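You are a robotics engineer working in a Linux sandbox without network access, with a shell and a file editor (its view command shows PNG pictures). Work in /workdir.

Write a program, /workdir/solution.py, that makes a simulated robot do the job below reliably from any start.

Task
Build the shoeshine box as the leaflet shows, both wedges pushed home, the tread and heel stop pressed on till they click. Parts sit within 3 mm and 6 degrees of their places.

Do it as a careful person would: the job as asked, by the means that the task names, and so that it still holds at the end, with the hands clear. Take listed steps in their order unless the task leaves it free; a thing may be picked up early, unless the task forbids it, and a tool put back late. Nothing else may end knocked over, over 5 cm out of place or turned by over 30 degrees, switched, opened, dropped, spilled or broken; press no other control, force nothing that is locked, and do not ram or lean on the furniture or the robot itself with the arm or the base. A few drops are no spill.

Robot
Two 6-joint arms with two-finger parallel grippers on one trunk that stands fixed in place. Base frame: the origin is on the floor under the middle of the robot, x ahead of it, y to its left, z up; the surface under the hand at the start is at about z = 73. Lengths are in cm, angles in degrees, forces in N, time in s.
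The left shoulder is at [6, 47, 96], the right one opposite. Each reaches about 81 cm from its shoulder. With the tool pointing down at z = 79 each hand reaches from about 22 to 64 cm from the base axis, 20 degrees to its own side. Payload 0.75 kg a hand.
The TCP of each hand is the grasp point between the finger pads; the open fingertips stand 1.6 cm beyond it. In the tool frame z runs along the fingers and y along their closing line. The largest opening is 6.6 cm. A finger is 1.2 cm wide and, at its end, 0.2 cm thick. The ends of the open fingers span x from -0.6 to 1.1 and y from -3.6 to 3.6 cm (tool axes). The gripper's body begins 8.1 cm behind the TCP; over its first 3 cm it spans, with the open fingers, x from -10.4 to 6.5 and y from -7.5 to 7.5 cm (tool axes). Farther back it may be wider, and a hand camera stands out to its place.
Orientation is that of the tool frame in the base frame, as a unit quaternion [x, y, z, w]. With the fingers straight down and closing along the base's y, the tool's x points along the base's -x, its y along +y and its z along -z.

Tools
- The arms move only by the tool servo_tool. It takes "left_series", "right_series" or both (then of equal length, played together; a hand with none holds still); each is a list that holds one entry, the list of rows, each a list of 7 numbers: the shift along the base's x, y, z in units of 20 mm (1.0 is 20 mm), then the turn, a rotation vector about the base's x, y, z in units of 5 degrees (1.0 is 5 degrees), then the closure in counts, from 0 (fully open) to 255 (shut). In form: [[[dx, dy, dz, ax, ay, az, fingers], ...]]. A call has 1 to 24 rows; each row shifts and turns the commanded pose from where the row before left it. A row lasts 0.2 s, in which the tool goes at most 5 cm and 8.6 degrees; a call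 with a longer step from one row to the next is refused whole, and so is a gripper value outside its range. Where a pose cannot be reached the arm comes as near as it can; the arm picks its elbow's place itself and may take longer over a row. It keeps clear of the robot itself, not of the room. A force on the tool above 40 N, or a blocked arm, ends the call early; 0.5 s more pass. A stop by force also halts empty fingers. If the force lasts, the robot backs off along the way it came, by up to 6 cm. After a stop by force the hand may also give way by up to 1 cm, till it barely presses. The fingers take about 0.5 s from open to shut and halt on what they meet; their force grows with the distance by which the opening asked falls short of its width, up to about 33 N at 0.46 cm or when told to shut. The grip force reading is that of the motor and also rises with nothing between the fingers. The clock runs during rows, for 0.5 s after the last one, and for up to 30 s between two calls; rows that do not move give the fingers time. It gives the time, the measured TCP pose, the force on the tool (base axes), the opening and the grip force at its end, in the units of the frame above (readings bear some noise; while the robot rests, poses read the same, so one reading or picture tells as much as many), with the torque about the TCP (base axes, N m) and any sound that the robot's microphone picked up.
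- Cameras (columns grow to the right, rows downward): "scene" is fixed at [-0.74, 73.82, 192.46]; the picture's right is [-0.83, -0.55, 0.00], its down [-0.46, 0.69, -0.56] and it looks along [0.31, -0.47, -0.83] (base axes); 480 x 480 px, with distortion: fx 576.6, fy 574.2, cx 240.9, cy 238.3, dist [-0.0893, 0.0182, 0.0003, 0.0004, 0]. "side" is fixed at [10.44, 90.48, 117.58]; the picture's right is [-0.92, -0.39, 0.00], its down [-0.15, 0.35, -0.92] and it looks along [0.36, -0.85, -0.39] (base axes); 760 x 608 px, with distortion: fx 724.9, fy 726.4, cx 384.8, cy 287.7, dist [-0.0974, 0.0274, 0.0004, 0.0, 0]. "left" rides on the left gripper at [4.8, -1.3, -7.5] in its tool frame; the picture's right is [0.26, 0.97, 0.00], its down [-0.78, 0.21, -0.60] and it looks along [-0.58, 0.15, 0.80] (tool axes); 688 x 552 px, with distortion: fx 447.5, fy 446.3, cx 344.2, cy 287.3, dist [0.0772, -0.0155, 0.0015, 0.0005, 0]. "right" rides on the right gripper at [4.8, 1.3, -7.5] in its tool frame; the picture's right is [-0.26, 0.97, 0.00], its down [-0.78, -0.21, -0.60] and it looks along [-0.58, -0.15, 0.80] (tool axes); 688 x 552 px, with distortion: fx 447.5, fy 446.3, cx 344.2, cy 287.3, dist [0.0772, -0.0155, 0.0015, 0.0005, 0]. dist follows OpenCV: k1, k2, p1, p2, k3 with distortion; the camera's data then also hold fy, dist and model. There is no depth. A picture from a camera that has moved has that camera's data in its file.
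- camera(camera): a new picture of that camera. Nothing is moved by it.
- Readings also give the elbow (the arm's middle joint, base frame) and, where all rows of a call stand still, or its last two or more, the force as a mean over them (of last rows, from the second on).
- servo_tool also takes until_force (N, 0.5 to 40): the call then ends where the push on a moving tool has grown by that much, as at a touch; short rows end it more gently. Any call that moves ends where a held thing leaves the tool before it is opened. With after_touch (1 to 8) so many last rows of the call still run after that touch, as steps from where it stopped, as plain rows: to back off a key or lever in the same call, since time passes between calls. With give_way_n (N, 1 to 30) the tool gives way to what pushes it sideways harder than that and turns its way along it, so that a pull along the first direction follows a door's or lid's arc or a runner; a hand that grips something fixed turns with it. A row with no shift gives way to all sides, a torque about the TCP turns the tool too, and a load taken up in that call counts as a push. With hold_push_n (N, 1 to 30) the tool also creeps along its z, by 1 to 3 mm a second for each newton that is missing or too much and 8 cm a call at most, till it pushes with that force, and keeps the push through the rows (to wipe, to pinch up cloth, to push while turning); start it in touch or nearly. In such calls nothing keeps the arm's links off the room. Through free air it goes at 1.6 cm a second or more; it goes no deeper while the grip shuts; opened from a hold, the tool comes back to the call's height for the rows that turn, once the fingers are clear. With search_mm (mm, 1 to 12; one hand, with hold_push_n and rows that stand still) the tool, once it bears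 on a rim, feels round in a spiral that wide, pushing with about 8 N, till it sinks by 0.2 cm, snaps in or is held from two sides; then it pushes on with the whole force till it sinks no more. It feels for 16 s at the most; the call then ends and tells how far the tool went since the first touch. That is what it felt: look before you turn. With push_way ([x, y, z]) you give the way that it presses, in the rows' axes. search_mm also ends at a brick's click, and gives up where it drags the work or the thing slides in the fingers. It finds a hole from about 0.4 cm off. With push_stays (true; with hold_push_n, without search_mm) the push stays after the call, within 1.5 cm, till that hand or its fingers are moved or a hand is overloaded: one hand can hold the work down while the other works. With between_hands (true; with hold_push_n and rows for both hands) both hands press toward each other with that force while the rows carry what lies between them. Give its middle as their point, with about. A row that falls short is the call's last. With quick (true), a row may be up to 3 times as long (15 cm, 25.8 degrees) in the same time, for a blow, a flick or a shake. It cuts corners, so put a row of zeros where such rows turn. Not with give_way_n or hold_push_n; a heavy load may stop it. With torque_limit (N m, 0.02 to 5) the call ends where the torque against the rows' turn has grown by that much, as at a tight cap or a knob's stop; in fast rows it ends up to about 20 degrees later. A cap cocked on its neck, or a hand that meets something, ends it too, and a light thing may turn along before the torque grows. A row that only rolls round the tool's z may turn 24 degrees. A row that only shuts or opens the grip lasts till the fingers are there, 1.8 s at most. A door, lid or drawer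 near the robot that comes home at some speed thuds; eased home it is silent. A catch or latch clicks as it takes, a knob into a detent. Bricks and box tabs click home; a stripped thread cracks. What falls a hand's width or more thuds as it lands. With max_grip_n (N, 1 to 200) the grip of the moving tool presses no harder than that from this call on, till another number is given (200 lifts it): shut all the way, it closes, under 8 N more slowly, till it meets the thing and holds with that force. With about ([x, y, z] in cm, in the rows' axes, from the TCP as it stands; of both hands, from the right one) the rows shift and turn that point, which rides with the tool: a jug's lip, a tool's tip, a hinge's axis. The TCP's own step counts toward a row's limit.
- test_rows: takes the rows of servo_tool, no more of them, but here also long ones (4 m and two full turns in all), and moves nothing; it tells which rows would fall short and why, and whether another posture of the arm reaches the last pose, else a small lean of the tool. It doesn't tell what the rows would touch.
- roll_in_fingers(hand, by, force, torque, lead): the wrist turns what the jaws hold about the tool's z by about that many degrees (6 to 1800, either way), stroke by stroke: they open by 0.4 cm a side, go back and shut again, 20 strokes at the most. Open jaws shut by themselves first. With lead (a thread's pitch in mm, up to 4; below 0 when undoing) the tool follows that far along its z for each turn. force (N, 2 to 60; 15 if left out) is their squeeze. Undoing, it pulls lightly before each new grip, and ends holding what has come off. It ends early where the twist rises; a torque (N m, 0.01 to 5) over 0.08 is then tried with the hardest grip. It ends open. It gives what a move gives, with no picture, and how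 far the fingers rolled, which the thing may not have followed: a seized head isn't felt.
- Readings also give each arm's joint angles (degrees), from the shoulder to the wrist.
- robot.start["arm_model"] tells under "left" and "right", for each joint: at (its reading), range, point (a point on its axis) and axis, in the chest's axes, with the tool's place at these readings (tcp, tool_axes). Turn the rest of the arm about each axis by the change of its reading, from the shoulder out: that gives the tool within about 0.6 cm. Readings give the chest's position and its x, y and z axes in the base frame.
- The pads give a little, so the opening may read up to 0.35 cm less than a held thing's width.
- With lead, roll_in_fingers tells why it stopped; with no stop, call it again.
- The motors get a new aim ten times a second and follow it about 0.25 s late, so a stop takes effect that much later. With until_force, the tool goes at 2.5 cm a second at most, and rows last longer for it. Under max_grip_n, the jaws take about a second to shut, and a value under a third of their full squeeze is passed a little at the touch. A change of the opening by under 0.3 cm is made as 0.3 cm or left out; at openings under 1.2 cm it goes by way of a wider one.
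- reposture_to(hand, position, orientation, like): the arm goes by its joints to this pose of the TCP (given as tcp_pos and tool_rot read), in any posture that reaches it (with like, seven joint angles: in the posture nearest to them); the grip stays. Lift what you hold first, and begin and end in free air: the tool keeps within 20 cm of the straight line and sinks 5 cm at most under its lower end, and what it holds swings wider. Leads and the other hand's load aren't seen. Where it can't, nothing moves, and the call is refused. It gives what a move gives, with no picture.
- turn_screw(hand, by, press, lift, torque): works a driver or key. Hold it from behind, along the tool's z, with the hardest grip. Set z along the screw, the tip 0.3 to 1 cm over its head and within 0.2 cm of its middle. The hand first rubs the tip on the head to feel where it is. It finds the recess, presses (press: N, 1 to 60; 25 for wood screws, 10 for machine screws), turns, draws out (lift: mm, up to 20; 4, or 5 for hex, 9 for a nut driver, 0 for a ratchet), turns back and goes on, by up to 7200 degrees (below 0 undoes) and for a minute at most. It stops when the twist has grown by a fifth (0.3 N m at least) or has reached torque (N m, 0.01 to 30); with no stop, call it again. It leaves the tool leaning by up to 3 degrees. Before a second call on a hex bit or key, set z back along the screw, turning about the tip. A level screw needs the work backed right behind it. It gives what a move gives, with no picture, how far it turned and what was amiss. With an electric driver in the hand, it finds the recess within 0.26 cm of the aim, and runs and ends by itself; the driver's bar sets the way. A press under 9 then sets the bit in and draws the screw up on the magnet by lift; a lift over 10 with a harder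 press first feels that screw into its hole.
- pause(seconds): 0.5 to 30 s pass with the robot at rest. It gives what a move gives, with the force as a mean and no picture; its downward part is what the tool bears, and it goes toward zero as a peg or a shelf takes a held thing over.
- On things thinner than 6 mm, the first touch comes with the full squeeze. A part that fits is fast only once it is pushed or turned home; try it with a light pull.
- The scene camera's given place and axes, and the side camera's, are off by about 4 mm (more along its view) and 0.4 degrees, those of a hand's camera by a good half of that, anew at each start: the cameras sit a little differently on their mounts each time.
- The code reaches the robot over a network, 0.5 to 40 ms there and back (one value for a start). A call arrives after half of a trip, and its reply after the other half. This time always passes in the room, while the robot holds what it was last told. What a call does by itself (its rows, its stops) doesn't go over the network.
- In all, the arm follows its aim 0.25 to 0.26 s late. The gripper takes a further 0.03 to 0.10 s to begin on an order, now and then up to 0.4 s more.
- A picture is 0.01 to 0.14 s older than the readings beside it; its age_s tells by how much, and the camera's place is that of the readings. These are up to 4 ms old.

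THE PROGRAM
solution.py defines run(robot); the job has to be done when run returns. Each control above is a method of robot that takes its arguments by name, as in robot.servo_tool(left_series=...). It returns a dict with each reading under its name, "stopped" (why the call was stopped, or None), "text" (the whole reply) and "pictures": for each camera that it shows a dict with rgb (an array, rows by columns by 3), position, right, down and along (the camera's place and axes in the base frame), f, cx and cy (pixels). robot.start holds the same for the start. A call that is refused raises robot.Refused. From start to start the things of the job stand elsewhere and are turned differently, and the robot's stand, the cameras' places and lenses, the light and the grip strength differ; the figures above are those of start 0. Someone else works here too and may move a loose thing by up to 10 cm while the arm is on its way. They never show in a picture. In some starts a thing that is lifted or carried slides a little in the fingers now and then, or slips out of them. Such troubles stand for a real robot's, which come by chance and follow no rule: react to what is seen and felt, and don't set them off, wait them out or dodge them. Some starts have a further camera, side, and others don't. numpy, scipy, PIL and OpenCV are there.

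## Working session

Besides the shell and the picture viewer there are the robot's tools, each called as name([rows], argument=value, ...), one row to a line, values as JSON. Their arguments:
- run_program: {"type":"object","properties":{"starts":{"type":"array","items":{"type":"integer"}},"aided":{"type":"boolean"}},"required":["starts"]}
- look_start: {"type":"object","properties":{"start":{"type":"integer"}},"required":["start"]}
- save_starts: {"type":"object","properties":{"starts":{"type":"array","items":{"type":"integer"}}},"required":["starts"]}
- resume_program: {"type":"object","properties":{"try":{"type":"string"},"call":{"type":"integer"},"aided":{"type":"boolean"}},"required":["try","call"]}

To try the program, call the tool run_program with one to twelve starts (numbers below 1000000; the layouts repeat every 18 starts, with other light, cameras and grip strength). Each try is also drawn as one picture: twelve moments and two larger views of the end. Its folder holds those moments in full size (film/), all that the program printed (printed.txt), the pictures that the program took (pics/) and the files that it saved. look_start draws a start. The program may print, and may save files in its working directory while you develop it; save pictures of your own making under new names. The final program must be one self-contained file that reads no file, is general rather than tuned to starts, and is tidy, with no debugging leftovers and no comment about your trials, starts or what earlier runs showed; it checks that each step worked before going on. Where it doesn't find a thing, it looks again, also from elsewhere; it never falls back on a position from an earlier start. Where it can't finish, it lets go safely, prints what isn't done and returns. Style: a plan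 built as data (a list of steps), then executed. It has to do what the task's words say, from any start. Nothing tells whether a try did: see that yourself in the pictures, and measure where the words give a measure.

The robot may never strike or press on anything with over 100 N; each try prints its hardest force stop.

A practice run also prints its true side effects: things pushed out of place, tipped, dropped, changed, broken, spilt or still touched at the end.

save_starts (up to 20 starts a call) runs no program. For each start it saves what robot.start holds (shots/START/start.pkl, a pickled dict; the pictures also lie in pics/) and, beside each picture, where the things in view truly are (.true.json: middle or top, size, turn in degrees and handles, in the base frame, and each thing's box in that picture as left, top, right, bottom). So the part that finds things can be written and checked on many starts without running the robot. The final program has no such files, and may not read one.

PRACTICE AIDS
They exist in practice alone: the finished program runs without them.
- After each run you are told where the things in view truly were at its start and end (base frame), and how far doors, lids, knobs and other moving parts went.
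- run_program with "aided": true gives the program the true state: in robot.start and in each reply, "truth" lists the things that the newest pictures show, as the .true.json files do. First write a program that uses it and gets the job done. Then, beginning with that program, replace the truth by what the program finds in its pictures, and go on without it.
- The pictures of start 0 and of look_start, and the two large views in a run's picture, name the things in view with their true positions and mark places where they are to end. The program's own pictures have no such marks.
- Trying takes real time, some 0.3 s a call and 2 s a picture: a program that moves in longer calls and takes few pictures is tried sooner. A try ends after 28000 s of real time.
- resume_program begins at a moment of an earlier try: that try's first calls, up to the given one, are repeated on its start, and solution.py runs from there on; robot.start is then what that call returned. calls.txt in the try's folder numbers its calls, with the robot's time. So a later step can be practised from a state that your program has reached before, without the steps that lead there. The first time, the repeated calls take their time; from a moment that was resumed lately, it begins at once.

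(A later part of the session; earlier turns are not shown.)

```bash
cd /workdir; cat src/50_workshop.py src/55_making_room.py
```

```text
# ---------------------------------------------------------------- hands and eyes together

SURVEY = np.array([
    (-25, 5, 95, 10, 110, -30), (25, -15, 120, -45, 65, -105), (45, 0, 115, -60, 65, -110), (60, 5, 100, -45, 45, -110),
    (45, 10, 85, -25, 65, -130), (55, 30, 55, -30, 75, -125), (10, 5, 90, 10, 110, 0), (55, 35, 50, 20, 105, 50),
    (35, 30, 50, 30, 90, 100), (0, -30, 125, 35, 80, 75), (0, 0, 100, 40, 65, 70)], float)
LIFT, ABOVE_ALL = 4.5, 107.0
FLAT_KINDS = (FLOOR, BRIDGE, TRAY, FOOTREST)
SMALL_KINDS = (WEDGE, PILLAR, HEEL, TREAD)
PART_KINDS = (BRIDGE, FOOTREST, SIDE, DIVIDER, END, *SMALL_KINDS)
SQUASH = {TREAD: 1.5}


class Workshop:
    """The robot with what it knows of the table, and its basic skills."""

    def __init__(self, robot):
        self.rig, self.scene = Rig(robot), Scene()
        self.arms = list(self.rig.arms.values())
        self.lens, self.white, self.site, self.reserved = {}, None, None, []

    @property
    def box(self):
        return [thing for thing in self.scene.things if thing.seat is not None]

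    def built(self, *kinds):
        return [thing for thing in self.box if thing.kind in kinds]

    def loose(self, *kinds):
        return [thing for thing in self.scene.of(*(kinds or PART_KINDS)) if thing.seat is None]

    def needed(self, kind):
        if not self.loose(kind):
            raise Trouble(f"the {kind.name} is not found")
        return self.loose(kind)

    def go(self, arm, goal, dwell=0, elbow_room=1.5):
        """Goes to joint angles if there is a free way, and says whether there was one."""
        other = self.rig.other(arm)
        free = np.isfinite(goal).all() and ball_gap(bulk(arm, goal), bulk(other, other.q)) > elbow_room
        path = route(self.scene, arm, goal, other) if free else None
        if path is not None:
            self.rig.follow(arm, path, dwell)
            if arm.adrift:
                self.rig.anchor(arm)
        return path is not None

    def move(self, arm, goal, elbow_room):
        """Goes to joint angles, after sending the other arm away if that is near or in the way, and free to go."""
        other = self.rig.other(arm)
        free = not (other.held and other.held.seat is not None)
        if not (self.go(arm, goal, 1, elbow_room if free else 1.0) or (free and self.go(other, PARK) and self.go(arm, goal, 1))):
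            raise Trouble(f"the {arm.side} arm finds no way")

    def travel(self, arm, tool, elbow_room=7.0):
        self.move(arm, arm.solve(tool), elbow_room)

    def park(self, arm):
        if np.abs(arm.q - PARK).max() > 8:
            self.move(arm, PARK, 1.0)

    def picture(self, arm):
        self.lens[arm.side] = self.rig.picture(arm)
        return self.lens[arm.side]

    def first_survey(self):
        """Looks over the table from high up, calibrates the arms on what is seen, and finds the kit."""
        rig, views = self.rig, []
        for arm in self.arms:
            rig.slide(arm, frame(arm.tool[:3, :3], (*arm.tool[:2, 3], ABOVE_ALL)), 2)
            rig.follow(arm, stepped(arm, [arm.q, PARK]))
            rig.anchor(arm)
        for arm in self.arms:
            for q in SURVEY:
                rig.follow(arm, stepped(arm, [arm.q, q]), dwell=2)
                views.append(self.picture(arm))
            rig.follow(arm, stepped(arm, [arm.q, PARK]))
        self.understand(views)

    def understand(self, views):
        calibration, pairs = self.rig.calibration, matched_spots(views)
        calibration.update(calibrate_by_texture(views, pairs))
        for view in views:
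            view.calibrate(calibration)
        self.white, known = whites(views), []
        for body in [stocked_rack(), *(lying_ways(kind)[0] for kind in FLAT_KINDS)]:
            for thing, level in zip(find(views, self.white, [body], known) or [], body):
                known.append(Thing(thing.kind, at(*thing.pose[:2, 3], level.pose[2, 3], heading(thing.pose))))
        if len(known) < 8:
            raise Trouble("the kit is not found")
        for width in (12, 6):
            groups = [Group([thing], lying(0.25, 1.0, 0.02, 0.05)) for thing in known if thing.kind.colour]
            fit(views, groups, known, width, width / 12, calibration, most=80)
            for view in views:
                view.calibrate(calibration)
        self.scene.things = known
        self.find_missing(views, [])
        self.scene.surroundings = Surroundings(views, pairs, self.scene.things, self.white)

    def find_missing(self, views, hints):
        for kind in dict.fromkeys(FLAT_KINDS + PART_KINDS):
            old = [[thing] for thing in hints if thing.kind is kind]
            for _ in range(kind.count - len(self.scene.of(kind))):
                self.scene.things += find(views, self.white, lying_ways(kind), self.scene.things,
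                                          kind in PART_KINDS, old.pop() if old else None) or []

    def take_stock(self):
        """Looks over the whole table again with the hands that are free, and finds everything anew."""
        views = []
        for arm in self.arms:
            if arm.held and arm.slipped:
                arm.held = None
            self.park(arm)
        for arm in self.arms:
            if not arm.held:
                self.rig.grip(arm, WIDEST)
                views += [self.picture(arm) for q in SURVEY if self.go(arm, q, 2)]
                self.park(arm)
        held, rack = [arm.held for arm in self.arms if arm.held], self.scene.of(RACK)
        stocked = [thing for thing in self.loose(SIDE, DIVIDER, END) if thing not in held and thing.pose[2, 2] > 0.98
                   and any(r.distance(thing.middle[None] * (1, 1, 0) + TABLE * Z) < 0.1 for r in rack)]
        hints = self.scene.but(*held, *self.box, *rack)
        bodies, self.scene.things = [self.box, stocked + rack], held
        for body in filter(None, bodies):
            found = find(views, self.white, [body], self.scene.things, hint=body) if body[0].kind.colour else None
            groups = [Group([thing], lying(0.08, 0.5, 0.06, 0.4)) for thing in found or [] if thing.kind.colour]
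            if groups:
                fit([copy.copy(view) for view in views], groups, self.scene.things + found, 6, 0.7, most=80)
            gone = [group.things[0] for group in groups if group.support < 0.4 and group.seen > 60]
            note("   stock", [(g.things[0].kind.name, round(g.support, 2), int(g.seen)) for g in groups])
            self.scene.things += [thing for thing in found or (rack if body[-1] in rack else []) if thing not in gone]
        self.find_missing(views, hints)

    def look(self, arm, targets, point, count, views=(), distances=(18, 24, 30)):
        """Adds pictures from those places that tell most about the targets near a point."""
        other, views = self.rig.other(arm), list(views)
        self.rig.grip(arm, WIDEST)
        postures, costs = vantages(self.scene, arm, other, point, distances)
        some = np.random.default_rng(int(self.rig.reply["clock"])).permutation(len(costs))[:45]
        postures, costs = postures[some], costs[some]

        def told(view):
            return np.array([telling(view, thing, self.scene.things, point) for thing in targets])

        gains = np.array([told(self.lens[arm.side].imagined(
            {arm.side: (q, WIDEST), other.side: (other.q, other.opening)}, self.rig.calibration)) for q in postures])
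        known, wanted = np.eye(6) * 25 + sum(map(told, views)), len(views) + count
        for _ in range(min(len(costs), count + 4)):
            doubts = np.trace(np.linalg.inv(known + gains), axis1=-1, axis2=-2)
            best = np.argmin(np.log(doubts).mean(1) + 0.12 * costs)
            costs[best] = np.inf
            if self.go(arm, postures[best], 2):
                views.append(self.picture(arm))
                known = known + gains[best]
            if len(views) == wanted:
                break
        return views

    def inspect(self, thing, slack=1.5, arm=None):
        """Looks closely at a loose thing, which may be off by the slack, and learns exactly how it lies."""
        arm = arm or min((a for a in self.arms if not a.held), key=lambda a: np.linalg.norm(a.linkage.shoulder - thing.middle))
        other = self.rig.other(arm)
        if np.linalg.norm(other.tool[:3, 3] - thing.middle) < 32:
            self.park(other)
        views = self.look(arm, [thing], thing.middle, 3, distances=(18, 24, 30) if slack < 2 else (26, 32, 38))
        found = len(views) > 1 and find(views, self.white, lying_ways(thing.kind), self.scene.but(thing),
                                        thing.kind is not FLOOR and thing.pose[2, 2] * thing.kind.half[2] < 3, [thing])
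        if not found or np.linalg.norm(found[0].middle - thing.middle) > slack:
            raise Trouble(f"the {thing.kind.name} is not where it was")
        thing.pose = min(found[0].pose @ thing.kind.twins, key=lambda pose: apart(pose, thing.pose)[1])

    def measure(self, views, groups, width=12):
        """Fits the groups to the views. What is held is taken to ride with its hand from view to view."""
        for view in views:
            view.calibrate(self.rig.calibration)
            view.drift = {arm.held: view.arms[arm.side].tool @ inverse(arm.tool) for arm in self.arms if arm.held}
        before = [group.things[0].pose for group in groups]
        fit(views, groups, self.scene.things, width)
        for arm in self.arms:
            if arm.held:
                arm.grasp = inverse(arm.tool) @ arm.held.pose
        note("  fit", len(views), *["| %s %d %d %.2f %s" % (g.things[0].kind.name, len(g.things), g.seen, g.support, twist_to(p, g.things[0].pose)) for g, p in zip(groups, before)])

    def in_hand(self, arm, shift=0.2, swing=2.5):
        """How a held part may sit otherwise than thought: least along the jaws, and swung most about them."""
        short = np.clip(5 / arm.held.kind.reach, 0.7, 1.6)
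        return Group([arm.held], spread(arm.tool, (shift, 0.05, shift), short * swing * np.array([0.5, 1, 0.5])),
                     carry(arm.tool, PAD))

    def reach_for(self, arm, thing, grasp):
        """Closes the fingers on a thing, after a last look from just above it."""
        rig, before = self.rig, thing.pose
        self.travel(arm, backed(thing.pose @ grasp.pose))
        group = Group([thing], lying(0.08, 3 / thing.kind.reach, 0.06, 2 / thing.kind.reach))
        self.measure([self.picture(arm)], [group])
        if group.support < 0.3 and group.seen > 15:
            thing.pose = before
            raise Trouble(f"the {thing.kind.name} is not where it was")
        rig.grip(arm, grasp.opening)
        goal = thing.pose @ grasp.pose
        rig.settle(arm, backed(goal, 2.8), within=(0.12, 0.12, 0.3))
        rig.settle(arm, backed(goal, 0.5), within=(0.12, 0.12, 0.2), step=0.7, tries=3)
        rig.settle(arm, goal, within=(0.15, 0.15, 0.1), step=0.4, tries=2)
        note("  at grasp", twist_to(goal, arm.tool))
        rig.grip(arm, 0)
        note("  closed", arm.opening, grasp.width, twist_to(goal, arm.tool))
        arm.grip, arm.squeezed = grasp, arm.opening
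        if not -SQUASH.get(thing.kind, 0.45) < arm.opening - grasp.width < 0.25:
            self.let_go(arm)
            raise Trouble(f"the fingers missed the {thing.kind.name}")
        miss = inverse(arm.tool) @ goal
        squared = frame(spin(spin_of(miss[:3, :3]) * Y), miss[:3, 3] * (1, 0, 1))
        arm.held, arm.grasp = thing, squared @ inverse(grasp.pose)

    def take(self, arm, thing, grasp):
        self.reach_for(arm, thing, grasp)
        self.rig.slide(arm, shifted(arm.tool, 1.0 * Z), 0.35)
        self.rig.slide(arm, shifted(arm.tool, (LIFT - 1) * Z), 0.8)
        self.check_grip(arm)

    def check_grip(self, arm):
        if arm.slipped:
            raise Trouble(f"the {arm.held.kind.name} slipped out of the {arm.side} hand")

    def let_go(self, arm):
        arm.held = None
        self.rig.grip(arm, arm.grip.opening)
        self.rig.slide(arm, backed(arm.tool), 0.8)

    def set_down(self, arm, pose):
        part = arm.held
        self.travel(arm, shifted(pose, 3 * Z) @ inverse(arm.grasp))
        self.check_grip(arm)
        self.measure([self.picture(arm)], [self.in_hand(arm, 0.1, 2)])
        goal = pose @ inverse(arm.grasp)
        self.rig.settle(arm, shifted(goal, 0.6 * Z), within=(0.2, 0.2, 0.15))
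        self.rig.slide(arm, shifted(goal, -0.05 * Z), 0.25)
        part.pose = pose
        self.let_go(arm)


# ---------------------------------------------------------------- moving loose parts about

EASY_ENOUGH = 16
PUT_DOWN = {HEEL: [(90, 0), (112, 2), (180, 0)], PILLAR: [(0, 0), (90, 5)], TREAD: [(0, 3)]}


def transfer_costs(shop, arm, kind, pose, shifts, things, choices=None):
    """For each grasp, the cost of holding a part in a pose, and the twin of that pose in which it is least."""
    poses = pose @ kind.twins
    costs = hold_costs(shop.scene, arm, choices or GRASPS[kind], poses, shifts, things)
    return costs.min(0), poses[costs.argmin(0)]


@dataclass
class Transfer:
    """A way to move a part: the poses in which the grasp takes it and gives it."""
    cost: float = np.inf
    arm: Arm = None
    grasp: Grasp = None
    start: np.ndarray = None
    end: np.ndarray = None


def best_transfer(shop, part, pose, shifts, around=None):
    """The cheapest way to bring a part to a pose, with these things around."""
    kind, best = part.kind, Transfer()
    around = shop.scene.but(part) if around is None else around
    legs = ((part.pose, [LIFT * Z], around + [part]), (pose, shifts, around + [Thing(kind, pose)]))
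    for arm in shop.arms:
        rough = sum(transfer_costs(shop, arm, kind, p, s, None)[0] for p, s, _ in legs) + [g.cost for g in GRASPS[kind]]
        choices = [GRASPS[kind][k] for k in np.argsort(rough)[:2400 // len(kind.twins)] if rough[k] < best.cost]
        if choices:
            (taking, starts), (giving, ends) = (transfer_costs(shop, arm, kind, *leg, choices) for leg in legs)
            costs = taking + giving + [grasp.cost for grasp in choices]
            g = costs.argmin()
            if costs[g] < best.cost:
                best = Transfer(costs[g], arm, choices[g], starts[g], ends[g])
    return best


def pick_up(shop, part, transfer, pose):
    """Takes a part, and names its pose so that the transfer ends with it in this pose."""
    part.pose = transfer.start
    note(" grasp", transfer.arm.side, part.kind.name, transfer.cost, transfer.grasp.width, (transfer.start @ transfer.grasp.pose)[:3, 2], (transfer.end @ transfer.grasp.pose)[:3, 2], transfer.arm.solve(transfer.end @ transfer.grasp.pose))
    shop.take(transfer.arm, part, transfer.grasp)
    twin = inverse(transfer.end) @ pose
    part.pose, transfer.arm.grasp = part.pose @ twin, transfer.arm.grasp @ twin


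def gap_between(things, others):
    skin = np.vstack([thing.skin for thing in things])
    return min((other.distance(skin).min() for other in others), default=np.inf)


def free_places(shop, part):
    """Poses in which a part can be put down safely and out of the way, and a cost for each."""
    kind, random, count = part.kind, np.random.default_rng(0), 12000
    others = shop.scene.but(part) + [ghost for ghost in shop.reserved if ghost.kind is not kind]
    rolls, dislike = random.choice(PUT_DOWN.get(kind, [(0, 0)]), count).T
    rests = {roll: kind.resting(turn(X, roll)) for roll in set(rolls)}
    yaws = np.where(np.arange(count) % 2, random.uniform(0, 360, count), 90 * random.integers(0, 4, count))
    poses = at(*random.uniform((23, -50), (62, 45), (count, 2)).T, 0, yaws) @ np.array([rests[roll] for roll in rolls])
    points = carry(poses, np.vstack([kind.skin[::len(kind.skin) // 20 + 1], kind.hull[::len(kind.hull) // 24 + 1]]))
    gap, surroundings = table_plan(others)(points).min(1), shop.scene.surroundings
    kept = np.flatnonzero((gap > 1.3) & (table_plan([], surroundings.top)(points).min(1) > 0.3))[:500]
    kept = kept[surroundings.distance(points[kept]).min(1) > 1]
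    stands = [Thing(kind, tray.pose @ at(-4.5, -4, 2.4, yaw)) for tray in shop.scene.of(TRAY) if kind is TREAD
              for yaw in (0, 20, 70, 90, 110, 160)]
    own = [thing.pose for thing in stands + shop.reserved if thing.kind is kind
           and gap_between([thing], [other for other in others if other.kind is not TRAY]) > 0.7]
    return (np.vstack([poses[kept], np.reshape(own, (-1, 4, 4))]),
            np.r_[dislike[kept] + 1.2 * np.maximum(4 - gap[kept], 0), np.zeros(len(own))])


def rough_costs(shop, kind, places, leg):
    """For each place, about what it costs to move a part between there and the pose of a leg."""
    totals = [np.full(len(places), np.inf)]
    for arm in shop.arms:
        costs = transfer_costs(shop, arm, kind, *leg)[0] + [grasp.cost for grasp in GRASPS[kind]]
        kept = [g for g in np.argsort(costs)[:70] if np.isfinite(costs[g])]
        for twin in kind.twins[::len(kind.twins) // 8 + 1] if kept and len(places) else ():
            held = hold_costs(shop.scene, arm, [GRASPS[kind][g] for g in kept], places @ twin, [])
            totals.append((held + costs[kept]).min(1))
    return np.min(totals, 0)


def best_stop(shop, part, pose, shifts, then):
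    """The best place to put a part down, such that it can be brought from there to a pose with things then around.

    Returns the whole cost, the transfer to that place, and the place.
    """
    kind, (places, cramped) = part.kind, free_places(shop, part)
    rough = (cramped + rough_costs(shop, kind, places, (part.pose, [LIFT * Z], shop.scene.things))
             + np.minimum(rough_costs(shop, kind, places, (pose, shifts, then)), 40))
    best = (np.inf, None, None)
    for _ in range(min(len(places), 24)):
        k = rough.argmin()
        if not rough[k] < best[0] - 1:
            break
        first = best_transfer(shop, part, places[k], [3 * Z])
        if first.arm:
            second = best_transfer(shop, Thing(kind, places[k]), pose, shifts, then)
            best = min(best, (cramped[k] + first.cost + min(second.cost, 40), first, places[k]), key=lambda b: b[0])
        rough += 3 * (np.abs(places - places[k])[:, :3].max((1, 2)) < 1.2)
        rough[k] = np.inf
    return best


def best_rake(shop, part):
    """The best straight push that brings a part into the open: arm, pose, shift, and the small parts in its way."""
    small = [other for other in shop.loose(*SMALL_KINDS) if other is not part and other not in lying_on(shop, part)]
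    solid, firm = shop.scene.but(part, *small, *lying_on(shop, part)), table_plan([], shop.scene.surroundings.top)
    across = part.pose[:3, 1] if abs(part.pose[2, 1]) < 0.7 else part.pose[:3, 2]
    ways = [unit(across * (s, s, 0)) for s in (1, -1)] if part.kind.reach > 5 else turn(Z, np.arange(0, 360, 30)) @ X
    options, best = [], (np.inf,)
    for way, far in itertools.product(ways, (1.5, 2.2, 3, 4.5, 6, 9, 13)):
        moved = [Thing(part.kind, shifted(part.pose, way * far * k / 3)) for k in (1, 2, 3)]
        if gap_between(moved, solid) > min(0.5, gap_between([part], solid) - 0.1) and firm(moved[-1].middle) > min(2, firm(part.middle) - 0.4):
            hit = [other for other in small if gap_between(moved, [other]) < min(0.5, gap_between([part], [other]) - 0.1)]
            short = Thing(part.kind, shifted(part.pose, way * (far - 0.6)))
            after = max(taking_cost(shop, there, solid + [other for other in small if other not in hit]) for there in (short, moved[-1]))
            options.append((after + far / 3 + 4 * len(hit), way, far, hit))
    for cost, way, far, hit in sorted(options, key=lambda option: option[0]):
        line = np.r_[part.middle[:2], part.skin[:, 2].min() + 0.6] - np.arange(part.kind.reach, 0, -0.05)[:, None] * way
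        for arm in shop.arms if cost < best[0] else ():
            poke, pose = best_poke(shop.scene, arm, part, line[np.argmax(part.distance(line) < 0.1)], way, far)
            best = min(best, (cost + poke, arm, pose, way * far, hit), key=lambda option: option[0])
    return best[1:]


def rake(shop, part, arm, pose, shift):
    note(" rake", part.kind.name, arm.side, shift)
    start, riders = shifted(pose, -1.2 * unit(shift)), lying_on(shop, part)
    shop.rig.grip(arm, 0)
    shop.travel(arm, backed(start))
    shop.rig.settle(arm, start, within=(0.2, 0.2, 0.12), step=0.7)
    shop.rig.slide(arm, shifted(pose, shift), 0.3)
    shop.rig.slide(arm, shifted(pose, shift - 0.8 * unit(shift)), 0.4)
    shop.rig.slide(arm, backed(arm.tool), 0.8)
    for thing in [part, *riders]:
        thing.pose = shifted(thing.pose, shift)
    shop.inspect(part, 5)


def lying_on(shop, thing):
    return [other for other in shop.loose() if other is not thing and other.middle[2] > thing.middle[2] + 0.2
            and gap_between([other], [thing]) < 0.3]


def taking_cost(shop, part, around):
    return min(transfer_costs(shop, arm, part.kind, part.pose, [LIFT * Z], around + [part])[0].min() for arm in shop.arms)


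def hindrance(shop, part, waiting):
    """A loose neighbour that keeps the hands from a part, if there is one."""
    near = [other for other in shop.loose(*SMALL_KINDS, FOOTREST, BRIDGE)
            if other not in (part, *waiting) and gap_between([other], [part]) < 8]
    near.sort(key=lambda other: gap_between([other], [part]) + other.kind.reach / 5)
    now = min(taking_cost(shop, part, shop.scene.but(part)), 30)
    for gone in [[other] for other in near] + [near]:
        if gone and taking_cost(shop, part, shop.scene.but(part, *gone)) < now - 1:
            return gone[0]
    return None


def loosen(shop, part, waiting=()):
    """Makes one move that helps the hands to get at a part: takes a neighbour away, or rakes the part out."""
    neighbour = hindrance(shop, part, waiting)
    push = None if neighbour and neighbour.kind.reach <= part.kind.reach else best_rake(shop, part)
    if push and not push[-1]:
        rake(shop, part, *push[:-1])
    elif push or neighbour:
        move_aside(shop, push[-1][0] if push else neighbour, (*waiting, part))
    else:
        raise Trouble(f"no hand gets at the {part.kind.name}")


def bring_within_reach(shop, part, pose, shifts, then=None, waiting=()):
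    """Uncovers a part and moves it about till one grasp can bring it to a pose. Returns that transfer.

    Given the things that will stand around then, the part is only put in a good place for that.
    """
    if part in waiting:
        raise Trouble(f"the {part.kind.name} is hemmed in")
    for other in lying_on(shop, part):
        move_aside(shop, other, (*waiting, part))
    shop.inspect(part)
    for _ in range(7):
        direct = Transfer() if then else best_transfer(shop, part, pose, shifts)
        if direct.cost < EASY_ENOUGH:
            return direct
        cost, transfer, place = best_stop(shop, part, pose, shifts, then or shop.scene.but(part))
        note(" direct", direct.cost, "stop", cost, place is not None and place[:3, 3])
        if direct.cost < cost + 4:
            return direct
        if not transfer:
            loosen(shop, part, waiting)
            continue
        pick_up(shop, part, transfer, place)
        shop.set_down(transfer.arm, place)
        shop.inspect(part, 3)
        if then:
            return None
    raise Trouble(f"no grasp takes the {part.kind.name} where it has to go")
```

```bash
cd /workdir; cat src/60_assembly.py src/65_pressing.py src/70_plan.py; cat dev/hooks.py dev/main.py
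```

```text
# ---------------------------------------------------------------- the box and its joints

SEATS = {
    FLOOR: [at()],
    END: [at(-11.5, 0, 1.7, 90), at(11.5, 0, 1.7, 90)],
    SIDE: [at(0, -6.2, 1.7), at(0, 6.2, 1.7)],
    DIVIDER: [at(-3.8, 0, 1.7, 90), at(3.8, 0, 1.7, 90)],
    BRIDGE: [at(0, 0, 15.1)],
    WEDGE: [at(11.3, 0, 16.5, 180), at(-11.3, 0, 16.5)],
    PILLAR: [at(5, 0, 16.5), at(-5, 0, 16.5)],
    FOOTREST: [at(0, 0, 20.1)],
    TREAD: [at(5, 0, 21.3)],
    HEEL: [at(-7.6, 0, 21.3, 90)],
}


@dataclass
class Joint:
    """How a kind of part goes in: onto which kind, touching it where, and along which way of its own.

    Counted back along that way from the seat, it hovers at clear, meets its mate at entry and is let go at rest.
    """
    onto: Kind
    touches: list
    clear: float
    entry: float
    rest: float = 0.0
    spare: float = 0.3
    way: np.ndarray = field(default_factory=lambda: -Z)


JOINTS = {
    END: Joint(FLOOR, [(3.5, 0, 0), (-3.5, 0, 0)], 3.2, 1.2),
    SIDE: Joint(END, [(11.5, 0, 3.5), (-11.5, 0, 3.5)], 8.8, 3.4),
    DIVIDER: Joint(SIDE, [(6.2, 0, 3.5), (-6.2, 0, 3.5)], 9.0, 3.5),
    BRIDGE: Joint(END, [(11.5, 0, 4.0), (-11.5, 0, 4.0)], 6.3, 4.3),
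    WEDGE: Joint(END, [(0.5, 0, 0.5)], 5.4, 3.6, 0.8, 1.0, X),
    PILLAR: Joint(BRIDGE, [(0, 0, 0)], 3.0, 1.0),
    FOOTREST: Joint(PILLAR, [(5, 0, 0.5), (-5, 0, 0.5)], 3.0, 1.0),
    TREAD: Joint(FOOTREST, [(2.2, 0, 0), (-2.2, 0, 0)], 2.8, 0.8, spare=0.6),
    HEEL: Joint(FOOTREST, [(1.3, 0, 0), (-1.3, 0, 0)], 2.8, 0.8, spare=0.6),
}


def mates(shop, kind, seat):
    """For each touch of a part in this seat, the part of the box that it touches there."""
    built = [thing for thing in shop.box if thing.kind is JOINTS[kind].onto]
    return [min(built, key=lambda thing: np.linalg.norm(thing.seat[:3, 3] - point))
            for point in carry(seat, JOINTS[kind].touches)]


def target(shop, kind, seat):
    """The pose in which a part fits its mates as they truly stand."""
    touches, met = carry(seat, JOINTS[kind].touches), mates(shop, kind, seat)
    frames = [mate.pose @ inverse(mate.seat) for mate in met]
    points = np.array([carry(pose, point) for pose, point in zip(frames, touches)])
    yaw = heading(frames[0])
    if met[0] is not met[-1]:
        is_now, should = (np.degrees(np.arctan2(*(p[0] - p[1])[1::-1])) for p in (points, touches))
        yaw = is_now - should
    return frame(place=points.mean(0)) @ at(yaw=yaw) @ frame(place=-touches.mean(0)) @ seat


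def drawn_back(kind, pose, far):
    """A part's pose so far before its seat. One that slides in sideways is kept a little above its bed."""
    way = JOINTS[kind].way
    return pose @ frame(place=-far * way + (1 + way[2]) * np.clip(0.1 * (far - 1), 0, 0.25) * Z)


def approach(kind, pose):
    """Where a part that belongs in a pose is let go, and the shifts from there that it passes on the way."""
    joint = JOINTS[kind]
    rest, *before = (drawn_back(kind, pose, far) for far in (joint.rest, joint.entry, joint.clear))
    return rest, [stop[:3, 3] - rest[:3, 3] for stop in before]


def seated(shop, seat):
    return next((thing for thing in shop.box if thing.seat is seat), None)


# ---------------------------------------------------------------- getting the floor to where both hands can work

def foreseen(shop, part):
    """Where a loose part will go, its shifts on the way, and the things that will stand around by then."""
    kind, earlier = part.kind, list(SEATS)[:list(SEATS).index(part.kind)]
    free = [shop.site @ seat for seat in SEATS[kind] if not seated(shop, seat)]
    alike = sorted(shop.loose(kind), key=lambda thing: -thing.middle[1])
    pose = sorted(free, key=lambda pose: -pose[1, 3])[min(alike.index(part), len(free) - 1)]
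    built = [Thing(other, shop.site @ seat) for other in earlier for seat in SEATS[other]]
    return *approach(kind, pose), built + [thing for thing in shop.scene.but(part) if thing.kind not in earlier]


def move_aside(shop, part, waiting=()):
    note("move aside", part.kind.name, part.middle)
    bring_within_reach(shop, part, *foreseen(shop, part), waiting)


def drags(start, site):
    """Ways to slide the floor to a site, as equally many poses each: turning early, late, and either way round."""
    steps, ways = np.linspace(0, 1, 13), []
    swing = wrapped(heading(site) - heading(start), 180)
    for angle, early in itertools.product((swing, swing - 180 * np.sign(swing))[:1 + (abs(swing) > 70)], (0.5, 0.1, 0.9)):
        turned, moved = (np.interp(steps, (0, 0.5, 1), (0, share, 1)) for share in (early, 1 - early))
        ways.append(at(*(start[:2, 3] + moved[:, None] * (site - start)[:2, 3]).T, TABLE, heading(start) + turned * angle))
    return np.array(ways)


def best_drag(shop, floor, way, things):
    """The cost, arm and grasp for sliding the floor along a way by the strip beyond a slot, and how far that goes."""
    best = (np.inf, None, None, 0)
    for arm in shop.arms:
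        first = hold_costs(shop.scene, arm, STRIP_GRASPS, way[:1], [], things)[0] + [grasp.cost for grasp in STRIP_GRASPS]
        choices = [STRIP_GRASPS[g] for g in np.argsort(first)[:40]]
        along = np.maximum.accumulate(hold_costs(shop.scene, arm, choices, way[::2], [], things)) + [g.cost for g in choices]
        costs = (along + 3 * np.arange(len(along))[::-1, None])[2:]
        last, g = np.unravel_index(costs.argmin(), costs.shape)
        best = min(best, (costs[last, g], arm, choices[g], 2 * last + 5), key=lambda option: option[0])
    return best


def bridge_lane(shop, site):
    """The best place for the bridge to wait, between the site and the robot."""
    fixed = table_plan(shop.scene.of(RACK, TRAY, SIDE))
    lanes = [Thing(BRIDGE, at(max(27.3, shop.scene.surroundings.edge + 3.3), y, TABLE, 90)) for y in site[1, 3] + np.arange(-12, 13)]
    return min(lanes, key=lambda lane: abs(lane.middle[1] - site[1, 3]) / 4 + 20 * max(1.5 - fixed(lane.skin).min(), 0)
               + sum(part.kind.reach / 2 for part in shop.loose(*SMALL_KINDS, FOOTREST) if gap_between([part], [lane]) < 1))


def choose_site(shop):
    """Picks the place for the box, for easy reach and with few parts in the way. Returns the floor's way there."""
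    floor, surroundings, solid = shop.needed(FLOOR)[0], shop.scene.surroundings, shop.scene.of(RACK, TRAY, SIDE, DIVIDER, END)
    fixed, rim, options = table_plan(solid), FLOOR.skin[FLOOR.skin[:, 2] > 1][::4], []
    loose = [(part.kind, part.skin[::len(part.kind.skin) // 40 + 1]) for part in shop.loose(*SMALL_KINDS, BRIDGE, FOOTREST)]
    nearest = max(41, surroundings.edge + 16.8)
    grid = itertools.product(np.arange(nearest, 50), np.arange(-4, 9), (86, 91, 96))
    for x, y, yaw in [(*floor.pose[:2, 3], heading(floor.pose) % 180), *grid]:
        ways = drags(floor.pose, at(x, y, TABLE, yaw))
        points = carry(ways, rim)
        tight = np.minimum(fixed(points), surroundings.distance(points) + 0.5).min(2)
        costs = (((x - 38) / 2.7) ** 2 + ((y - 2.5) / 2.7) ** 2 + ((yaw - 91) / 5) ** 2 + max(0.8 * (x - 43) - y, 0) ** 2
                 + 2 * np.maximum(2 - tight[:, -1], 0) ** 2 + 3 * bool(options) + 0.1 * np.arange(len(ways))
                 + 40 * np.maximum(np.minimum(tight[:, 0] - 0.3, 1.0) - tight.min(1), 0))
        evicts = np.zeros(len(ways), bool)
        for kind, skin in loose:
            gaps = (np.abs(carry(inverse(ways), skin)[..., :2]) - FLOOR.half[:2]).max(-1).min(-1)
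            crowded = (gaps.min(1) < np.minimum(gaps[:, 0] - 0.2, 0.8)) | (gaps[:, -1] < 1.2)
            if kind is BRIDGE:
                evicts = crowded = crowded | (abs(carry(inverse(ways[0, -1]), skin.mean(0))[1]) < 13.2)
                costs = costs + crowded * (2.5 + 40 * np.maximum(nearest - 9.7 - points[..., 0].min((1, 2)), 0) + 40 * (x < nearest))
            costs = costs + 1.5 * crowded
        options += zip(costs, ways, evicts)
    best = (np.inf,)
    for cost, way, evicts in sorted(options, key=lambda option: option[0])[:25]:
        if cost < best[0] - 1:
            moves = apart(way[0], way[-1])[0] + apart(way[0], way[-1])[1] > 1.5
            best = min(best, (cost + (best_drag(shop, floor, way, solid)[0] if moves else 0), way, evicts), key=lambda option: option[0])
    if np.isinf(best[0]):
        raise Trouble("no hand can drag the floor")
    cost, way, evicts = best
    shop.site = at(*way[-1, :2, 3], TABLE, heading(way[-1]) % 180)
    shop.reserved = [Thing(FLOOR, pose) for pose in way] + [bridge_lane(shop, shop.site)] * int(evicts)
    note("site", cost, shop.site[:2, 3], heading(shop.site), "from", floor.pose[:2, 3], heading(floor.pose), "to", heading(way[-1]), evicts)
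    return way


def in_the_way(shop, cleared):
    """The next loose part that has to be moved before the floor goes to its site, if any."""
    swept, beside = table_plan(shop.reserved[1:]), table_plan(shop.reserved[:1])
    for part in shop.loose(*SMALL_KINDS) + shop.loose(FOOTREST):
        gap = swept(part.skin).min()
        if gap < max(min(0.7, beside(part.skin).min() - 0.3), 0.1):
            return part
        if gap < 10 and part not in cleared and part.kind is not FOOTREST:
            cleared.append(part)
            if taking_cost(shop, part, foreseen(shop, part)[2]) > min(taking_cost(shop, part, shop.scene.but(part)), 30) + 3:
                return part
    return shop.needed(BRIDGE)[0] if shop.reserved[-1].kind is BRIDGE else None


def drag(shop, floor, way):
    cost, arm, grasp, count = best_drag(shop, floor, way, shop.scene.but(floor))
    if np.isinf(cost):
        near = sorted(shop.loose(*SMALL_KINDS), key=lambda part: table_plan(shop.reserved)(part.middle))
        if not near:
            raise Trouble("no hand can drag the floor")
        return move_aside(shop, near[0])
    note(" drag", arm.side, cost, count, (floor.pose @ grasp.pose)[:3, 2:].T.ravel())
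    shop.reach_for(arm, floor, grasp)
    poses = np.vstack([between(a, b, 0.6, 2) for a, b in zip(way, way[1:count])])
    shop.rig.follow(arm, arm.solve(poses @ inverse(way[0]) @ arm.tool), dwell=2)
    shop.let_go(arm)
    floor.pose = at(*floor.pose[:2, 3], TABLE, heading(floor.pose))
    shop.inspect(floor, 7)


def lay_floor(shop):
    """Clears a site that both hands reach well and drags the floor there."""
    floor, bridge, cleared = shop.needed(FLOOR)[0], shop.needed(BRIDGE)[0], []
    shop.inspect(floor)
    for _ in range(16):
        way = choose_site(shop)
        if taking_cost(shop, bridge, []) > 8:
            shop.inspect(bridge)
            loosen(shop, bridge)
        elif part := in_the_way(shop, cleared):
            move_aside(shop, part)
        elif sum(apart(way[0], way[-1])) > 1.5:
            drag(shop, floor, way)
        else:
            floor.pose, floor.seat, shop.reserved = shop.site, SEATS[FLOOR][0], []
            return
    raise Trouble("the floor does not get to its site")


# ---------------------------------------------------------------- putting parts into their seats

DITHER = np.array([(0, 0), (0, 0), (1, 0), (-1, 0), (0, 1), (0, -1), (1, 1), (-1, -1), (1, -1), (-1, 1)]) * 0.1


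def measure_box(shop, views, own=(), groups=(), shift=0.25):
    """Measures the box as a whole, and then some of its parts each on its own."""
    whole = Group([thing for thing in shop.box if not any(thing in group.things for group in groups)],
                  lying(shift, 3 * shift, 0.05, 0.1))
    shop.measure(views, [whole, *groups])
    if whole.support < 0.35:
        raise Trouble("the box is not where it was")
    singles = [Group([thing], lying(0.06, 0.4, 0.04, 0.3)) for thing in own]
    shop.measure(views, singles + [Group(g.things, g.spread / 3) for g in groups], 4)


class Insertion:
    """Guides the part that an arm holds into its seat, while the other hand watches."""

    def __init__(self, shop, arm, seat):
        self.shop, self.rig, self.arm, self.seat, self.part = shop, shop.rig, arm, seat, arm.held
        self.kind, self.joint, self.eye = arm.held.kind, JOINTS[arm.held.kind], shop.rig.other(arm)
        self.mates, self.aside = list(dict.fromkeys(mates(shop, self.kind, seat))), np.zeros(3)

    @property
    def goal(self):
        return target(self.shop, self.kind, self.seat)

    @property
    def tip(self):
        return carry(self.part.pose, np.mean(self.joint.touches, 0))

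    @property
    def left(self):
        """How far the part still is from its seat."""
        return (carry(self.goal, np.mean(self.joint.touches, 0)) - self.tip) @ self.goal[:3, :3] @ self.joint.way

    @property
    def off(self):
        """How far the part's touches lie beside their way."""
        there = carry(drawn_back(self.kind, self.goal, self.left), self.joint.touches)
        return (carry(self.part.pose, self.joint.touches) - there) @ self.goal[:3, :3]

    def tool_at(self, far):
        return drawn_back(self.kind, self.goal, far) @ frame(place=self.aside) @ inverse(self.arm.grasp)

    def watch(self, views, count, shift):
        self.shop.check_grip(self.arm)
        mouth = carry(drawn_back(self.kind, self.goal, self.joint.entry), np.mean(self.joint.touches, 0))
        views = self.shop.look(self.eye, [self.part, *self.mates], mouth, count, [*views, self.shop.picture(self.arm)])
        held = self.shop.in_hand(self.arm, shift, 12 * shift)
        measure_box(self.shop, views, self.mates, [held], shift)
        note("  seen", self.left, self.off.ravel())
        return views

    def enter(self):
        """Feels for the mouth of the joint, with a new look after each miss."""
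        arm, joint = self.arm, self.joint
        views = self.watch([], 2, 0.22)
        self.rig.settle(arm, self.tool_at(joint.clear), self.tip, (0.15, 0.15, 0.3))
        for attempt, aside in enumerate(DITHER):
            self.aside = np.r_[aside, 0] if joint.way[2] else np.r_[0, aside]
            self.rig.settle(arm, self.tool_at(joint.entry + 0.4), self.tip, (0.08, 0.08, 0.2), 0.8)
            self.watch(([] if attempt else views) + [self.shop.picture(self.eye)], min(attempt, 1), 0.08 + 0.04 * bool(attempt))
            if np.abs(self.off - self.aside).max() > 0.06:
                self.rig.settle(arm, self.tool_at(joint.entry + 0.4), self.tip, (0.05, 0.05, 0.2))
            note("  mouth", self.left, self.off.ravel())
            self.rig.slide(arm, self.tool_at(joint.entry - 0.55), 0.2)
            note("  pecked", self.left, self.off.ravel(), self.rig.reply[arm.side + "_wrist_force"])
            if self.left < joint.entry - 0.33 and self.push_in():
                return
        raise Trouble(f"the {self.kind.name} does not go in")

    def push_in(self):
        """Pushes on in short steps, and says whether the part got to where it is let go."""
        stalls, rest = 0, self.joint.rest
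        while self.left > rest + 0.06 and stalls < 2:
            before = self.left
            self.rig.slide(self.arm, self.tool_at(max(before - 0.9, rest - 0.25 - 0.2 * stalls)), 0.3)
            note("  pushed", self.left, self.off.ravel(), self.rig.reply[self.arm.side + "_wrist_force"], self.rig.heard[-1:])
            stalls += self.left > before - 0.1
        return self.left < rest + self.joint.spare

    def run(self):
        self.shop.travel(self.arm, self.tool_at(self.joint.clear))
        try:
            self.enter()
        except Trouble:
            self.rig.slide(self.arm, self.tool_at(self.joint.clear), 0.8)
            raise
        self.rig.slide(self.arm, self.arm.tool)
        self.part.seat = self.seat
        self.shop.let_go(self.arm)


def misfit(shop, part, count=2):
    """Looks at a part in the box, and returns for each of its touches how far that is from its place."""
    joint, views = JOINTS[part.kind], []
    for arm in shop.arms:
        views.append(shop.picture(arm))
    eye = max(shop.arms, key=lambda arm: np.linalg.norm(arm.tool[:3, 3] - part.middle))
    views = shop.look(eye, [part], part.middle, count, views)
    measure_box(shop, views, groups=[Group([part], spread(part.pose, 0.12 + 0.15 * np.abs(joint.way), np.full(3, 8 / max(part.kind.reach, 4))))])
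    goal = target(shop, part.kind, part.seat)
    off = (carry(part.pose, joint.touches) - carry(goal, joint.touches)) @ goal[:3, :3]
    note(" MISFIT", part.kind.name, off.ravel(), spin_of(goal[:3, :3].T @ part.pose[:3, :3]))
    return off


def mount(shop, kind, seat):
    """Takes a loose part of this kind and puts it into its seat."""
    arm = next((arm for arm in shop.arms if arm.held and arm.held.kind is kind), None)
    if arm is None:
        pose, shifts = approach(kind, target(shop, kind, seat))
        part = min(shop.needed(kind), key=lambda thing: min(best_transfer(shop, thing, pose, shifts).cost, 50)
                   + 0.05 * np.linalg.norm(thing.middle - pose[:3, 3]))
        transfer = bring_within_reach(shop, part, pose, shifts)
        pick_up(shop, part, transfer, pose)
        arm = transfer.arm
    part = arm.held
    Insertion(shop, arm, seat).run()
    misfit(shop, part)


# ---------------------------------------------------------------- pressing parts home

TOPS = {TREAD: (0, 0, 0.8), HEEL: (0, 0, 1.4)}


@dataclass
class Push:
    """A hand that pushes a part along a way, from the pose in which it begins to."""
    arm: Arm
    part: Thing
    start: np.ndarray
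    way: np.ndarray

    @property
    def gone(self):
        return (carry(self.arm.tool, TIP * Z) - carry(self.start, TIP * Z)) @ self.way


def lean_on(rig, pushes, forces, enough):
    """Pushes with both hands at once, with one force after the other, till that is enough; then eases off."""
    try:
        for force in forces:
            aims = {push.arm: [push.arm.aim_to_push(shifted(push.start, push.gone * push.way), force * push.way)] * 3
                    for push in pushes}
            short = rig.play(aims)
            note("  lean", force, [round(p.gone, 2) for p in pushes], [(carry(p.arm.tool, TIP * Z) - carry(p.start, TIP * Z)) for p in pushes], [rig.reply[p.arm.side + "_wrist_force"] for p in pushes], rig.heard[-2:], short)
            if short or enough():
                break
    finally:
        rig.play({push.arm: [push.arm.aim_for(push.arm.q)] * 3 for push in pushes})


def left_to_right(parts):
    return sorted(parts, key=lambda part: -part.middle[1])


def drive_wedges(shop):
    """Takes a wedge in each hand and pushes them toward each other, so that the box stays where it is."""
    rig, wedges, pushes, travels = shop.rig, left_to_right(shop.built(WEDGE)), [], []
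    choices = [grasp for grasp in GRASPS[WEDGE] if grasp.width == 1.0]
    for arm in shop.arms:
        shop.park(arm)
    try:
        for arm, wedge in zip(shop.arms, wedges):
            other, home = rig.other(arm), target(shop, WEDGE, wedge.seat)
            way = home[:3, 0]
            shift = ((home - wedge.pose)[:3, 3] @ way + 0.2) * way
            costs = hold_costs(shop.scene, arm, choices, wedge.pose[None], [shift], shop.scene.things)[0]
            postures = arm.solve(wedge.pose @ np.array([grasp.pose for grasp in choices]))
            costs[~(ball_gap(bulk(arm, postures), bulk(other, other.q)) > 3)] = np.inf
            if np.isinf(costs.min()):
                raise Trouble("no hand gets at the wedge")
            shop.reach_for(arm, wedge, choices[costs.argmin()])
            pushes.append(Push(arm, wedge, arm.tool, way))
            travels.append((home - wedge.pose)[:3, 3] @ way)
        note(" travels", travels)
        for push, travel in zip(pushes, travels):
            if travel > 0.5:
                rig.slide(push.arm, shifted(push.start, (travel - 0.4) * push.way), 0.3)
        lean_on(rig, pushes, (3, 6, 9, 12, 15, 18, 18, 18), lambda: sum(push.gone for push in pushes) > sum(travels) + 0.4)
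    finally:
        for push in pushes:
            shop.let_go(push.arm)
    for wedge in wedges:
        wedge.home = abs(misfit(shop, wedge)[0, 0]) < 0.25
    if not all(wedge.home for wedge in wedges):
        raise Trouble("the wedges are not home")


def click_on(shop):
    """Presses on the tread and the heel stop at once with shut fingertips, so that the footrest stays level."""
    rig, parts, pushes, obstacle = shop.rig, left_to_right(shop.built(TREAD, HEEL)), [], None
    for arm, part in zip(shop.arms, parts):
        shop.park(arm)
        start = best_poke(shop.scene, arm, part, carry(part.pose, TOPS[part.kind]), -Z, 1.0, obstacle)[1]
        if start is None:
            raise Trouble(f"no fingertip gets at the {part.kind.name}")
        pushes.append(Push(arm, part, start, -Z))
        obstacle = bulk(arm, arm.solve(np.array([start, backed(start, 5.5)]))).reshape(-1, 4)
        note(" poke", arm.side, start[:3, 2], start[:3, 1], arm.solve(start))
    for push in pushes:
        rig.grip(push.arm, 0)
        shop.travel(push.arm, backed(push.start, 5.5), 0.5)
    for push in pushes:
        rig.settle(push.arm, shifted(push.start, 0.6 * Z), within=(0.12, 0.12, 0.15), step=0.8)
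    heard = len(rig.heard)
    try:
        rig.play({push.arm: push.arm.aims_along(rig.line(push.arm, push.start, 0.2), 1) for push in pushes})
        lean_on(rig, pushes, (5, 10, 15, 20, 24, 28, 28, 31, 31, 31), lambda: False)
    finally:
        rig.play({push.arm: push.arm.aims_along(rig.line(push.arm, shifted(push.start, Z), 0.4), 1) for push in pushes})
        for push in pushes:
            rig.slide(push.arm, backed(push.arm.tool), 0.8)
    for part in parts:
        part.home = misfit(shop, part)[:, 2].max() < 0.2
    if not all(part.home for part in parts):
        raise Trouble("the tread or the heel stop is not home")


# ---------------------------------------------------------------- the plan

@dataclass
class Step:
    name: str
    do: callable
    done: callable


def mounting(kind):
    return [Step(f"put in the {kind.name}" + f" no. {k + 1}" * (kind.count > 1),
                 lambda shop, seat=seat: mount(shop, kind, seat),
                 lambda shop, seat=seat: seated(shop, seat)) for k, seat in enumerate(SEATS[kind])]


def pressing(name, do, *kinds):
    return Step(name, do, lambda shop: sum(part.home for part in shop.built(*kinds)) == sum(kind.count for kind in kinds))


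PLAN = [
    Step("find the kit", Workshop.first_survey, lambda shop: shop.scene.surroundings),
    Step("lay the floor ready", lay_floor, lambda shop: shop.box),
    *mounting(END),
    *mounting(SIDE),
    *mounting(DIVIDER),
    *mounting(BRIDGE),
    *mounting(WEDGE),
    pressing("push the wedges home", drive_wedges, WEDGE),
    *mounting(PILLAR),
    *mounting(FOOTREST),
    *mounting(TREAD),
    *mounting(HEEL),
    pressing("press on the tread and the heel stop", click_on, TREAD, HEEL),
]
PATIENCE = 4


def execute(shop):
    """Does the first step that is not done, again and again. After trouble it takes stock and tries anew."""
    failures, unsure = dict.fromkeys([step.name for step in PLAN], 0), False
    while step := next((step for step in PLAN if not step.done(shop)), None):
        checkpoint(shop, step.name)
        try:
            if unsure and shop.scene.surroundings:
                shop.take_stock()
            else:
                step.do(shop)
            unsure = False
        except Trouble as trouble:
            print(f"{step.name}: {trouble}")
            note(traceback.format_exc(-4))
            failures[step.name], unsure = failures[step.name] + 1, True
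            if failures[step.name] > PATIENCE:
                return


def run(robot):
    shop = Workshop(robot)
    execute(shop)
    for arm in shop.arms:
        shop.park(arm)
    for step in PLAN:
        if not step.done(shop):
            print("not done:", step.name)
import types, io, os, traceback
NAMES={'box floor':FLOOR,'red side board':SIDE,'divider':DIVIDER,'end board':END,'bridge board':BRIDGE,'red wedge':WEDGE,'pillar':PILLAR,'footrest':FOOTREST,'brass heel stop':HEEL,'rubber tread':TREAD,'board stand':RACK,'fittings board':TRAY}
def true_things(truth):
    out=[]
    for t in truth:
        k=NAMES.get(t['name'])
        if k is None: continue
        R=turn(Z,t['yaw']+180*(k is WEDGE))@(turn(Z,90)@turn(X,t['tilt']) if k is HEEL else np.eye(3)); p=np.array(t['centre'])-R@k.middle
        if k in(RACK,TRAY): p=np.r_[t['centre'][:2],73]
        out.append(Thing(k,frame(R,p))); out[-1].truth=t
    return out
KINDS={k.name:k for k in list(globals().values()) if isinstance(k,Kind)}
CLASSES={k:v for k,v in list(globals().items()) if isinstance(v,type) and v.__module__==__name__}
SEATID={id(q):'S%d%s'%(i,k.name) for k,qs in SEATS.items() for i,q in enumerate(qs)}
class P(pickle.Pickler):
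    def persistent_id(s,o):
        if isinstance(o,Kind): return 'K'+o.name
        if isinstance(o,Log): return 'R'
        if isinstance(o,np.ndarray) and id(o) in SEATID: return SEATID[id(o)]
        if isinstance(o,type) and CLASSES.get(o.__name__) is o: return 'C'+o.__name__
    def reducer_override(s,o):
        if CLASSES.get(type(o).__name__) is type(o) and not isinstance(o,(Kind,Log)): return (object.__new__,(type(o),),{k:(v if k!='rgb' else np.zeros(v.shape[:2]+(0,),np.uint8)) for k,v in o.__dict__.items() if k not in('reply','open_pixels')})
        return NotImplemented
class U(pickle.Unpickler):
    def persistent_load(s,i): return SEATS[KINDS[i[2:]]][int(i[1])] if i[0]=='S' else KINDS[i[1:]] if i[0]=='K' else CLASSES[i[1:]] if i[0]=='C' else s.robot
LOG=[None]
def note(*w):
    r=LOG[0]; print('%4d'%(r.n if r else 0),*[round(float(a),2) if isinstance(a,(float,np.floating)) else a for a in w])
def checkpoint(shop,label):
    n=LOG[0].n; note('==== checkpoint',label,'clock',shop.rig.reply['clock'],'cpu %.0f'%time.process_time())
    with open(f'ck{n}.pkl','wb') as f: P(f).dump((shop,label))
def restore(path,robot=None):
    u=U(open(path,'rb')); u.robot=robot; return u.load()
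def begin(robot,resume=None):
    sys.stdout=open('out.txt','w',buffering=1); LOG[0]=r=Log(robot)
    if not resume: return Workshop(r),None
    run,n=resume; shop,label=restore(f'/workdir/runs/{run}/ck{n}.pkl',r); r.n=n; shop.rig.call('pause',seconds=0.5)
    return shop,label
_Workshop=Workshop
def run(robot):
    shop,label=begin(robot,globals().get('RESUME'))
    try:
        execute(shop); checkpoint(shop,'end')
        for arm in shop.arms: shop.park(arm)
        print('NOT DONE',[s.name for s in PLAN if not s.done(shop)])
    except Exception: traceback.print_exc(file=sys.stdout)
```

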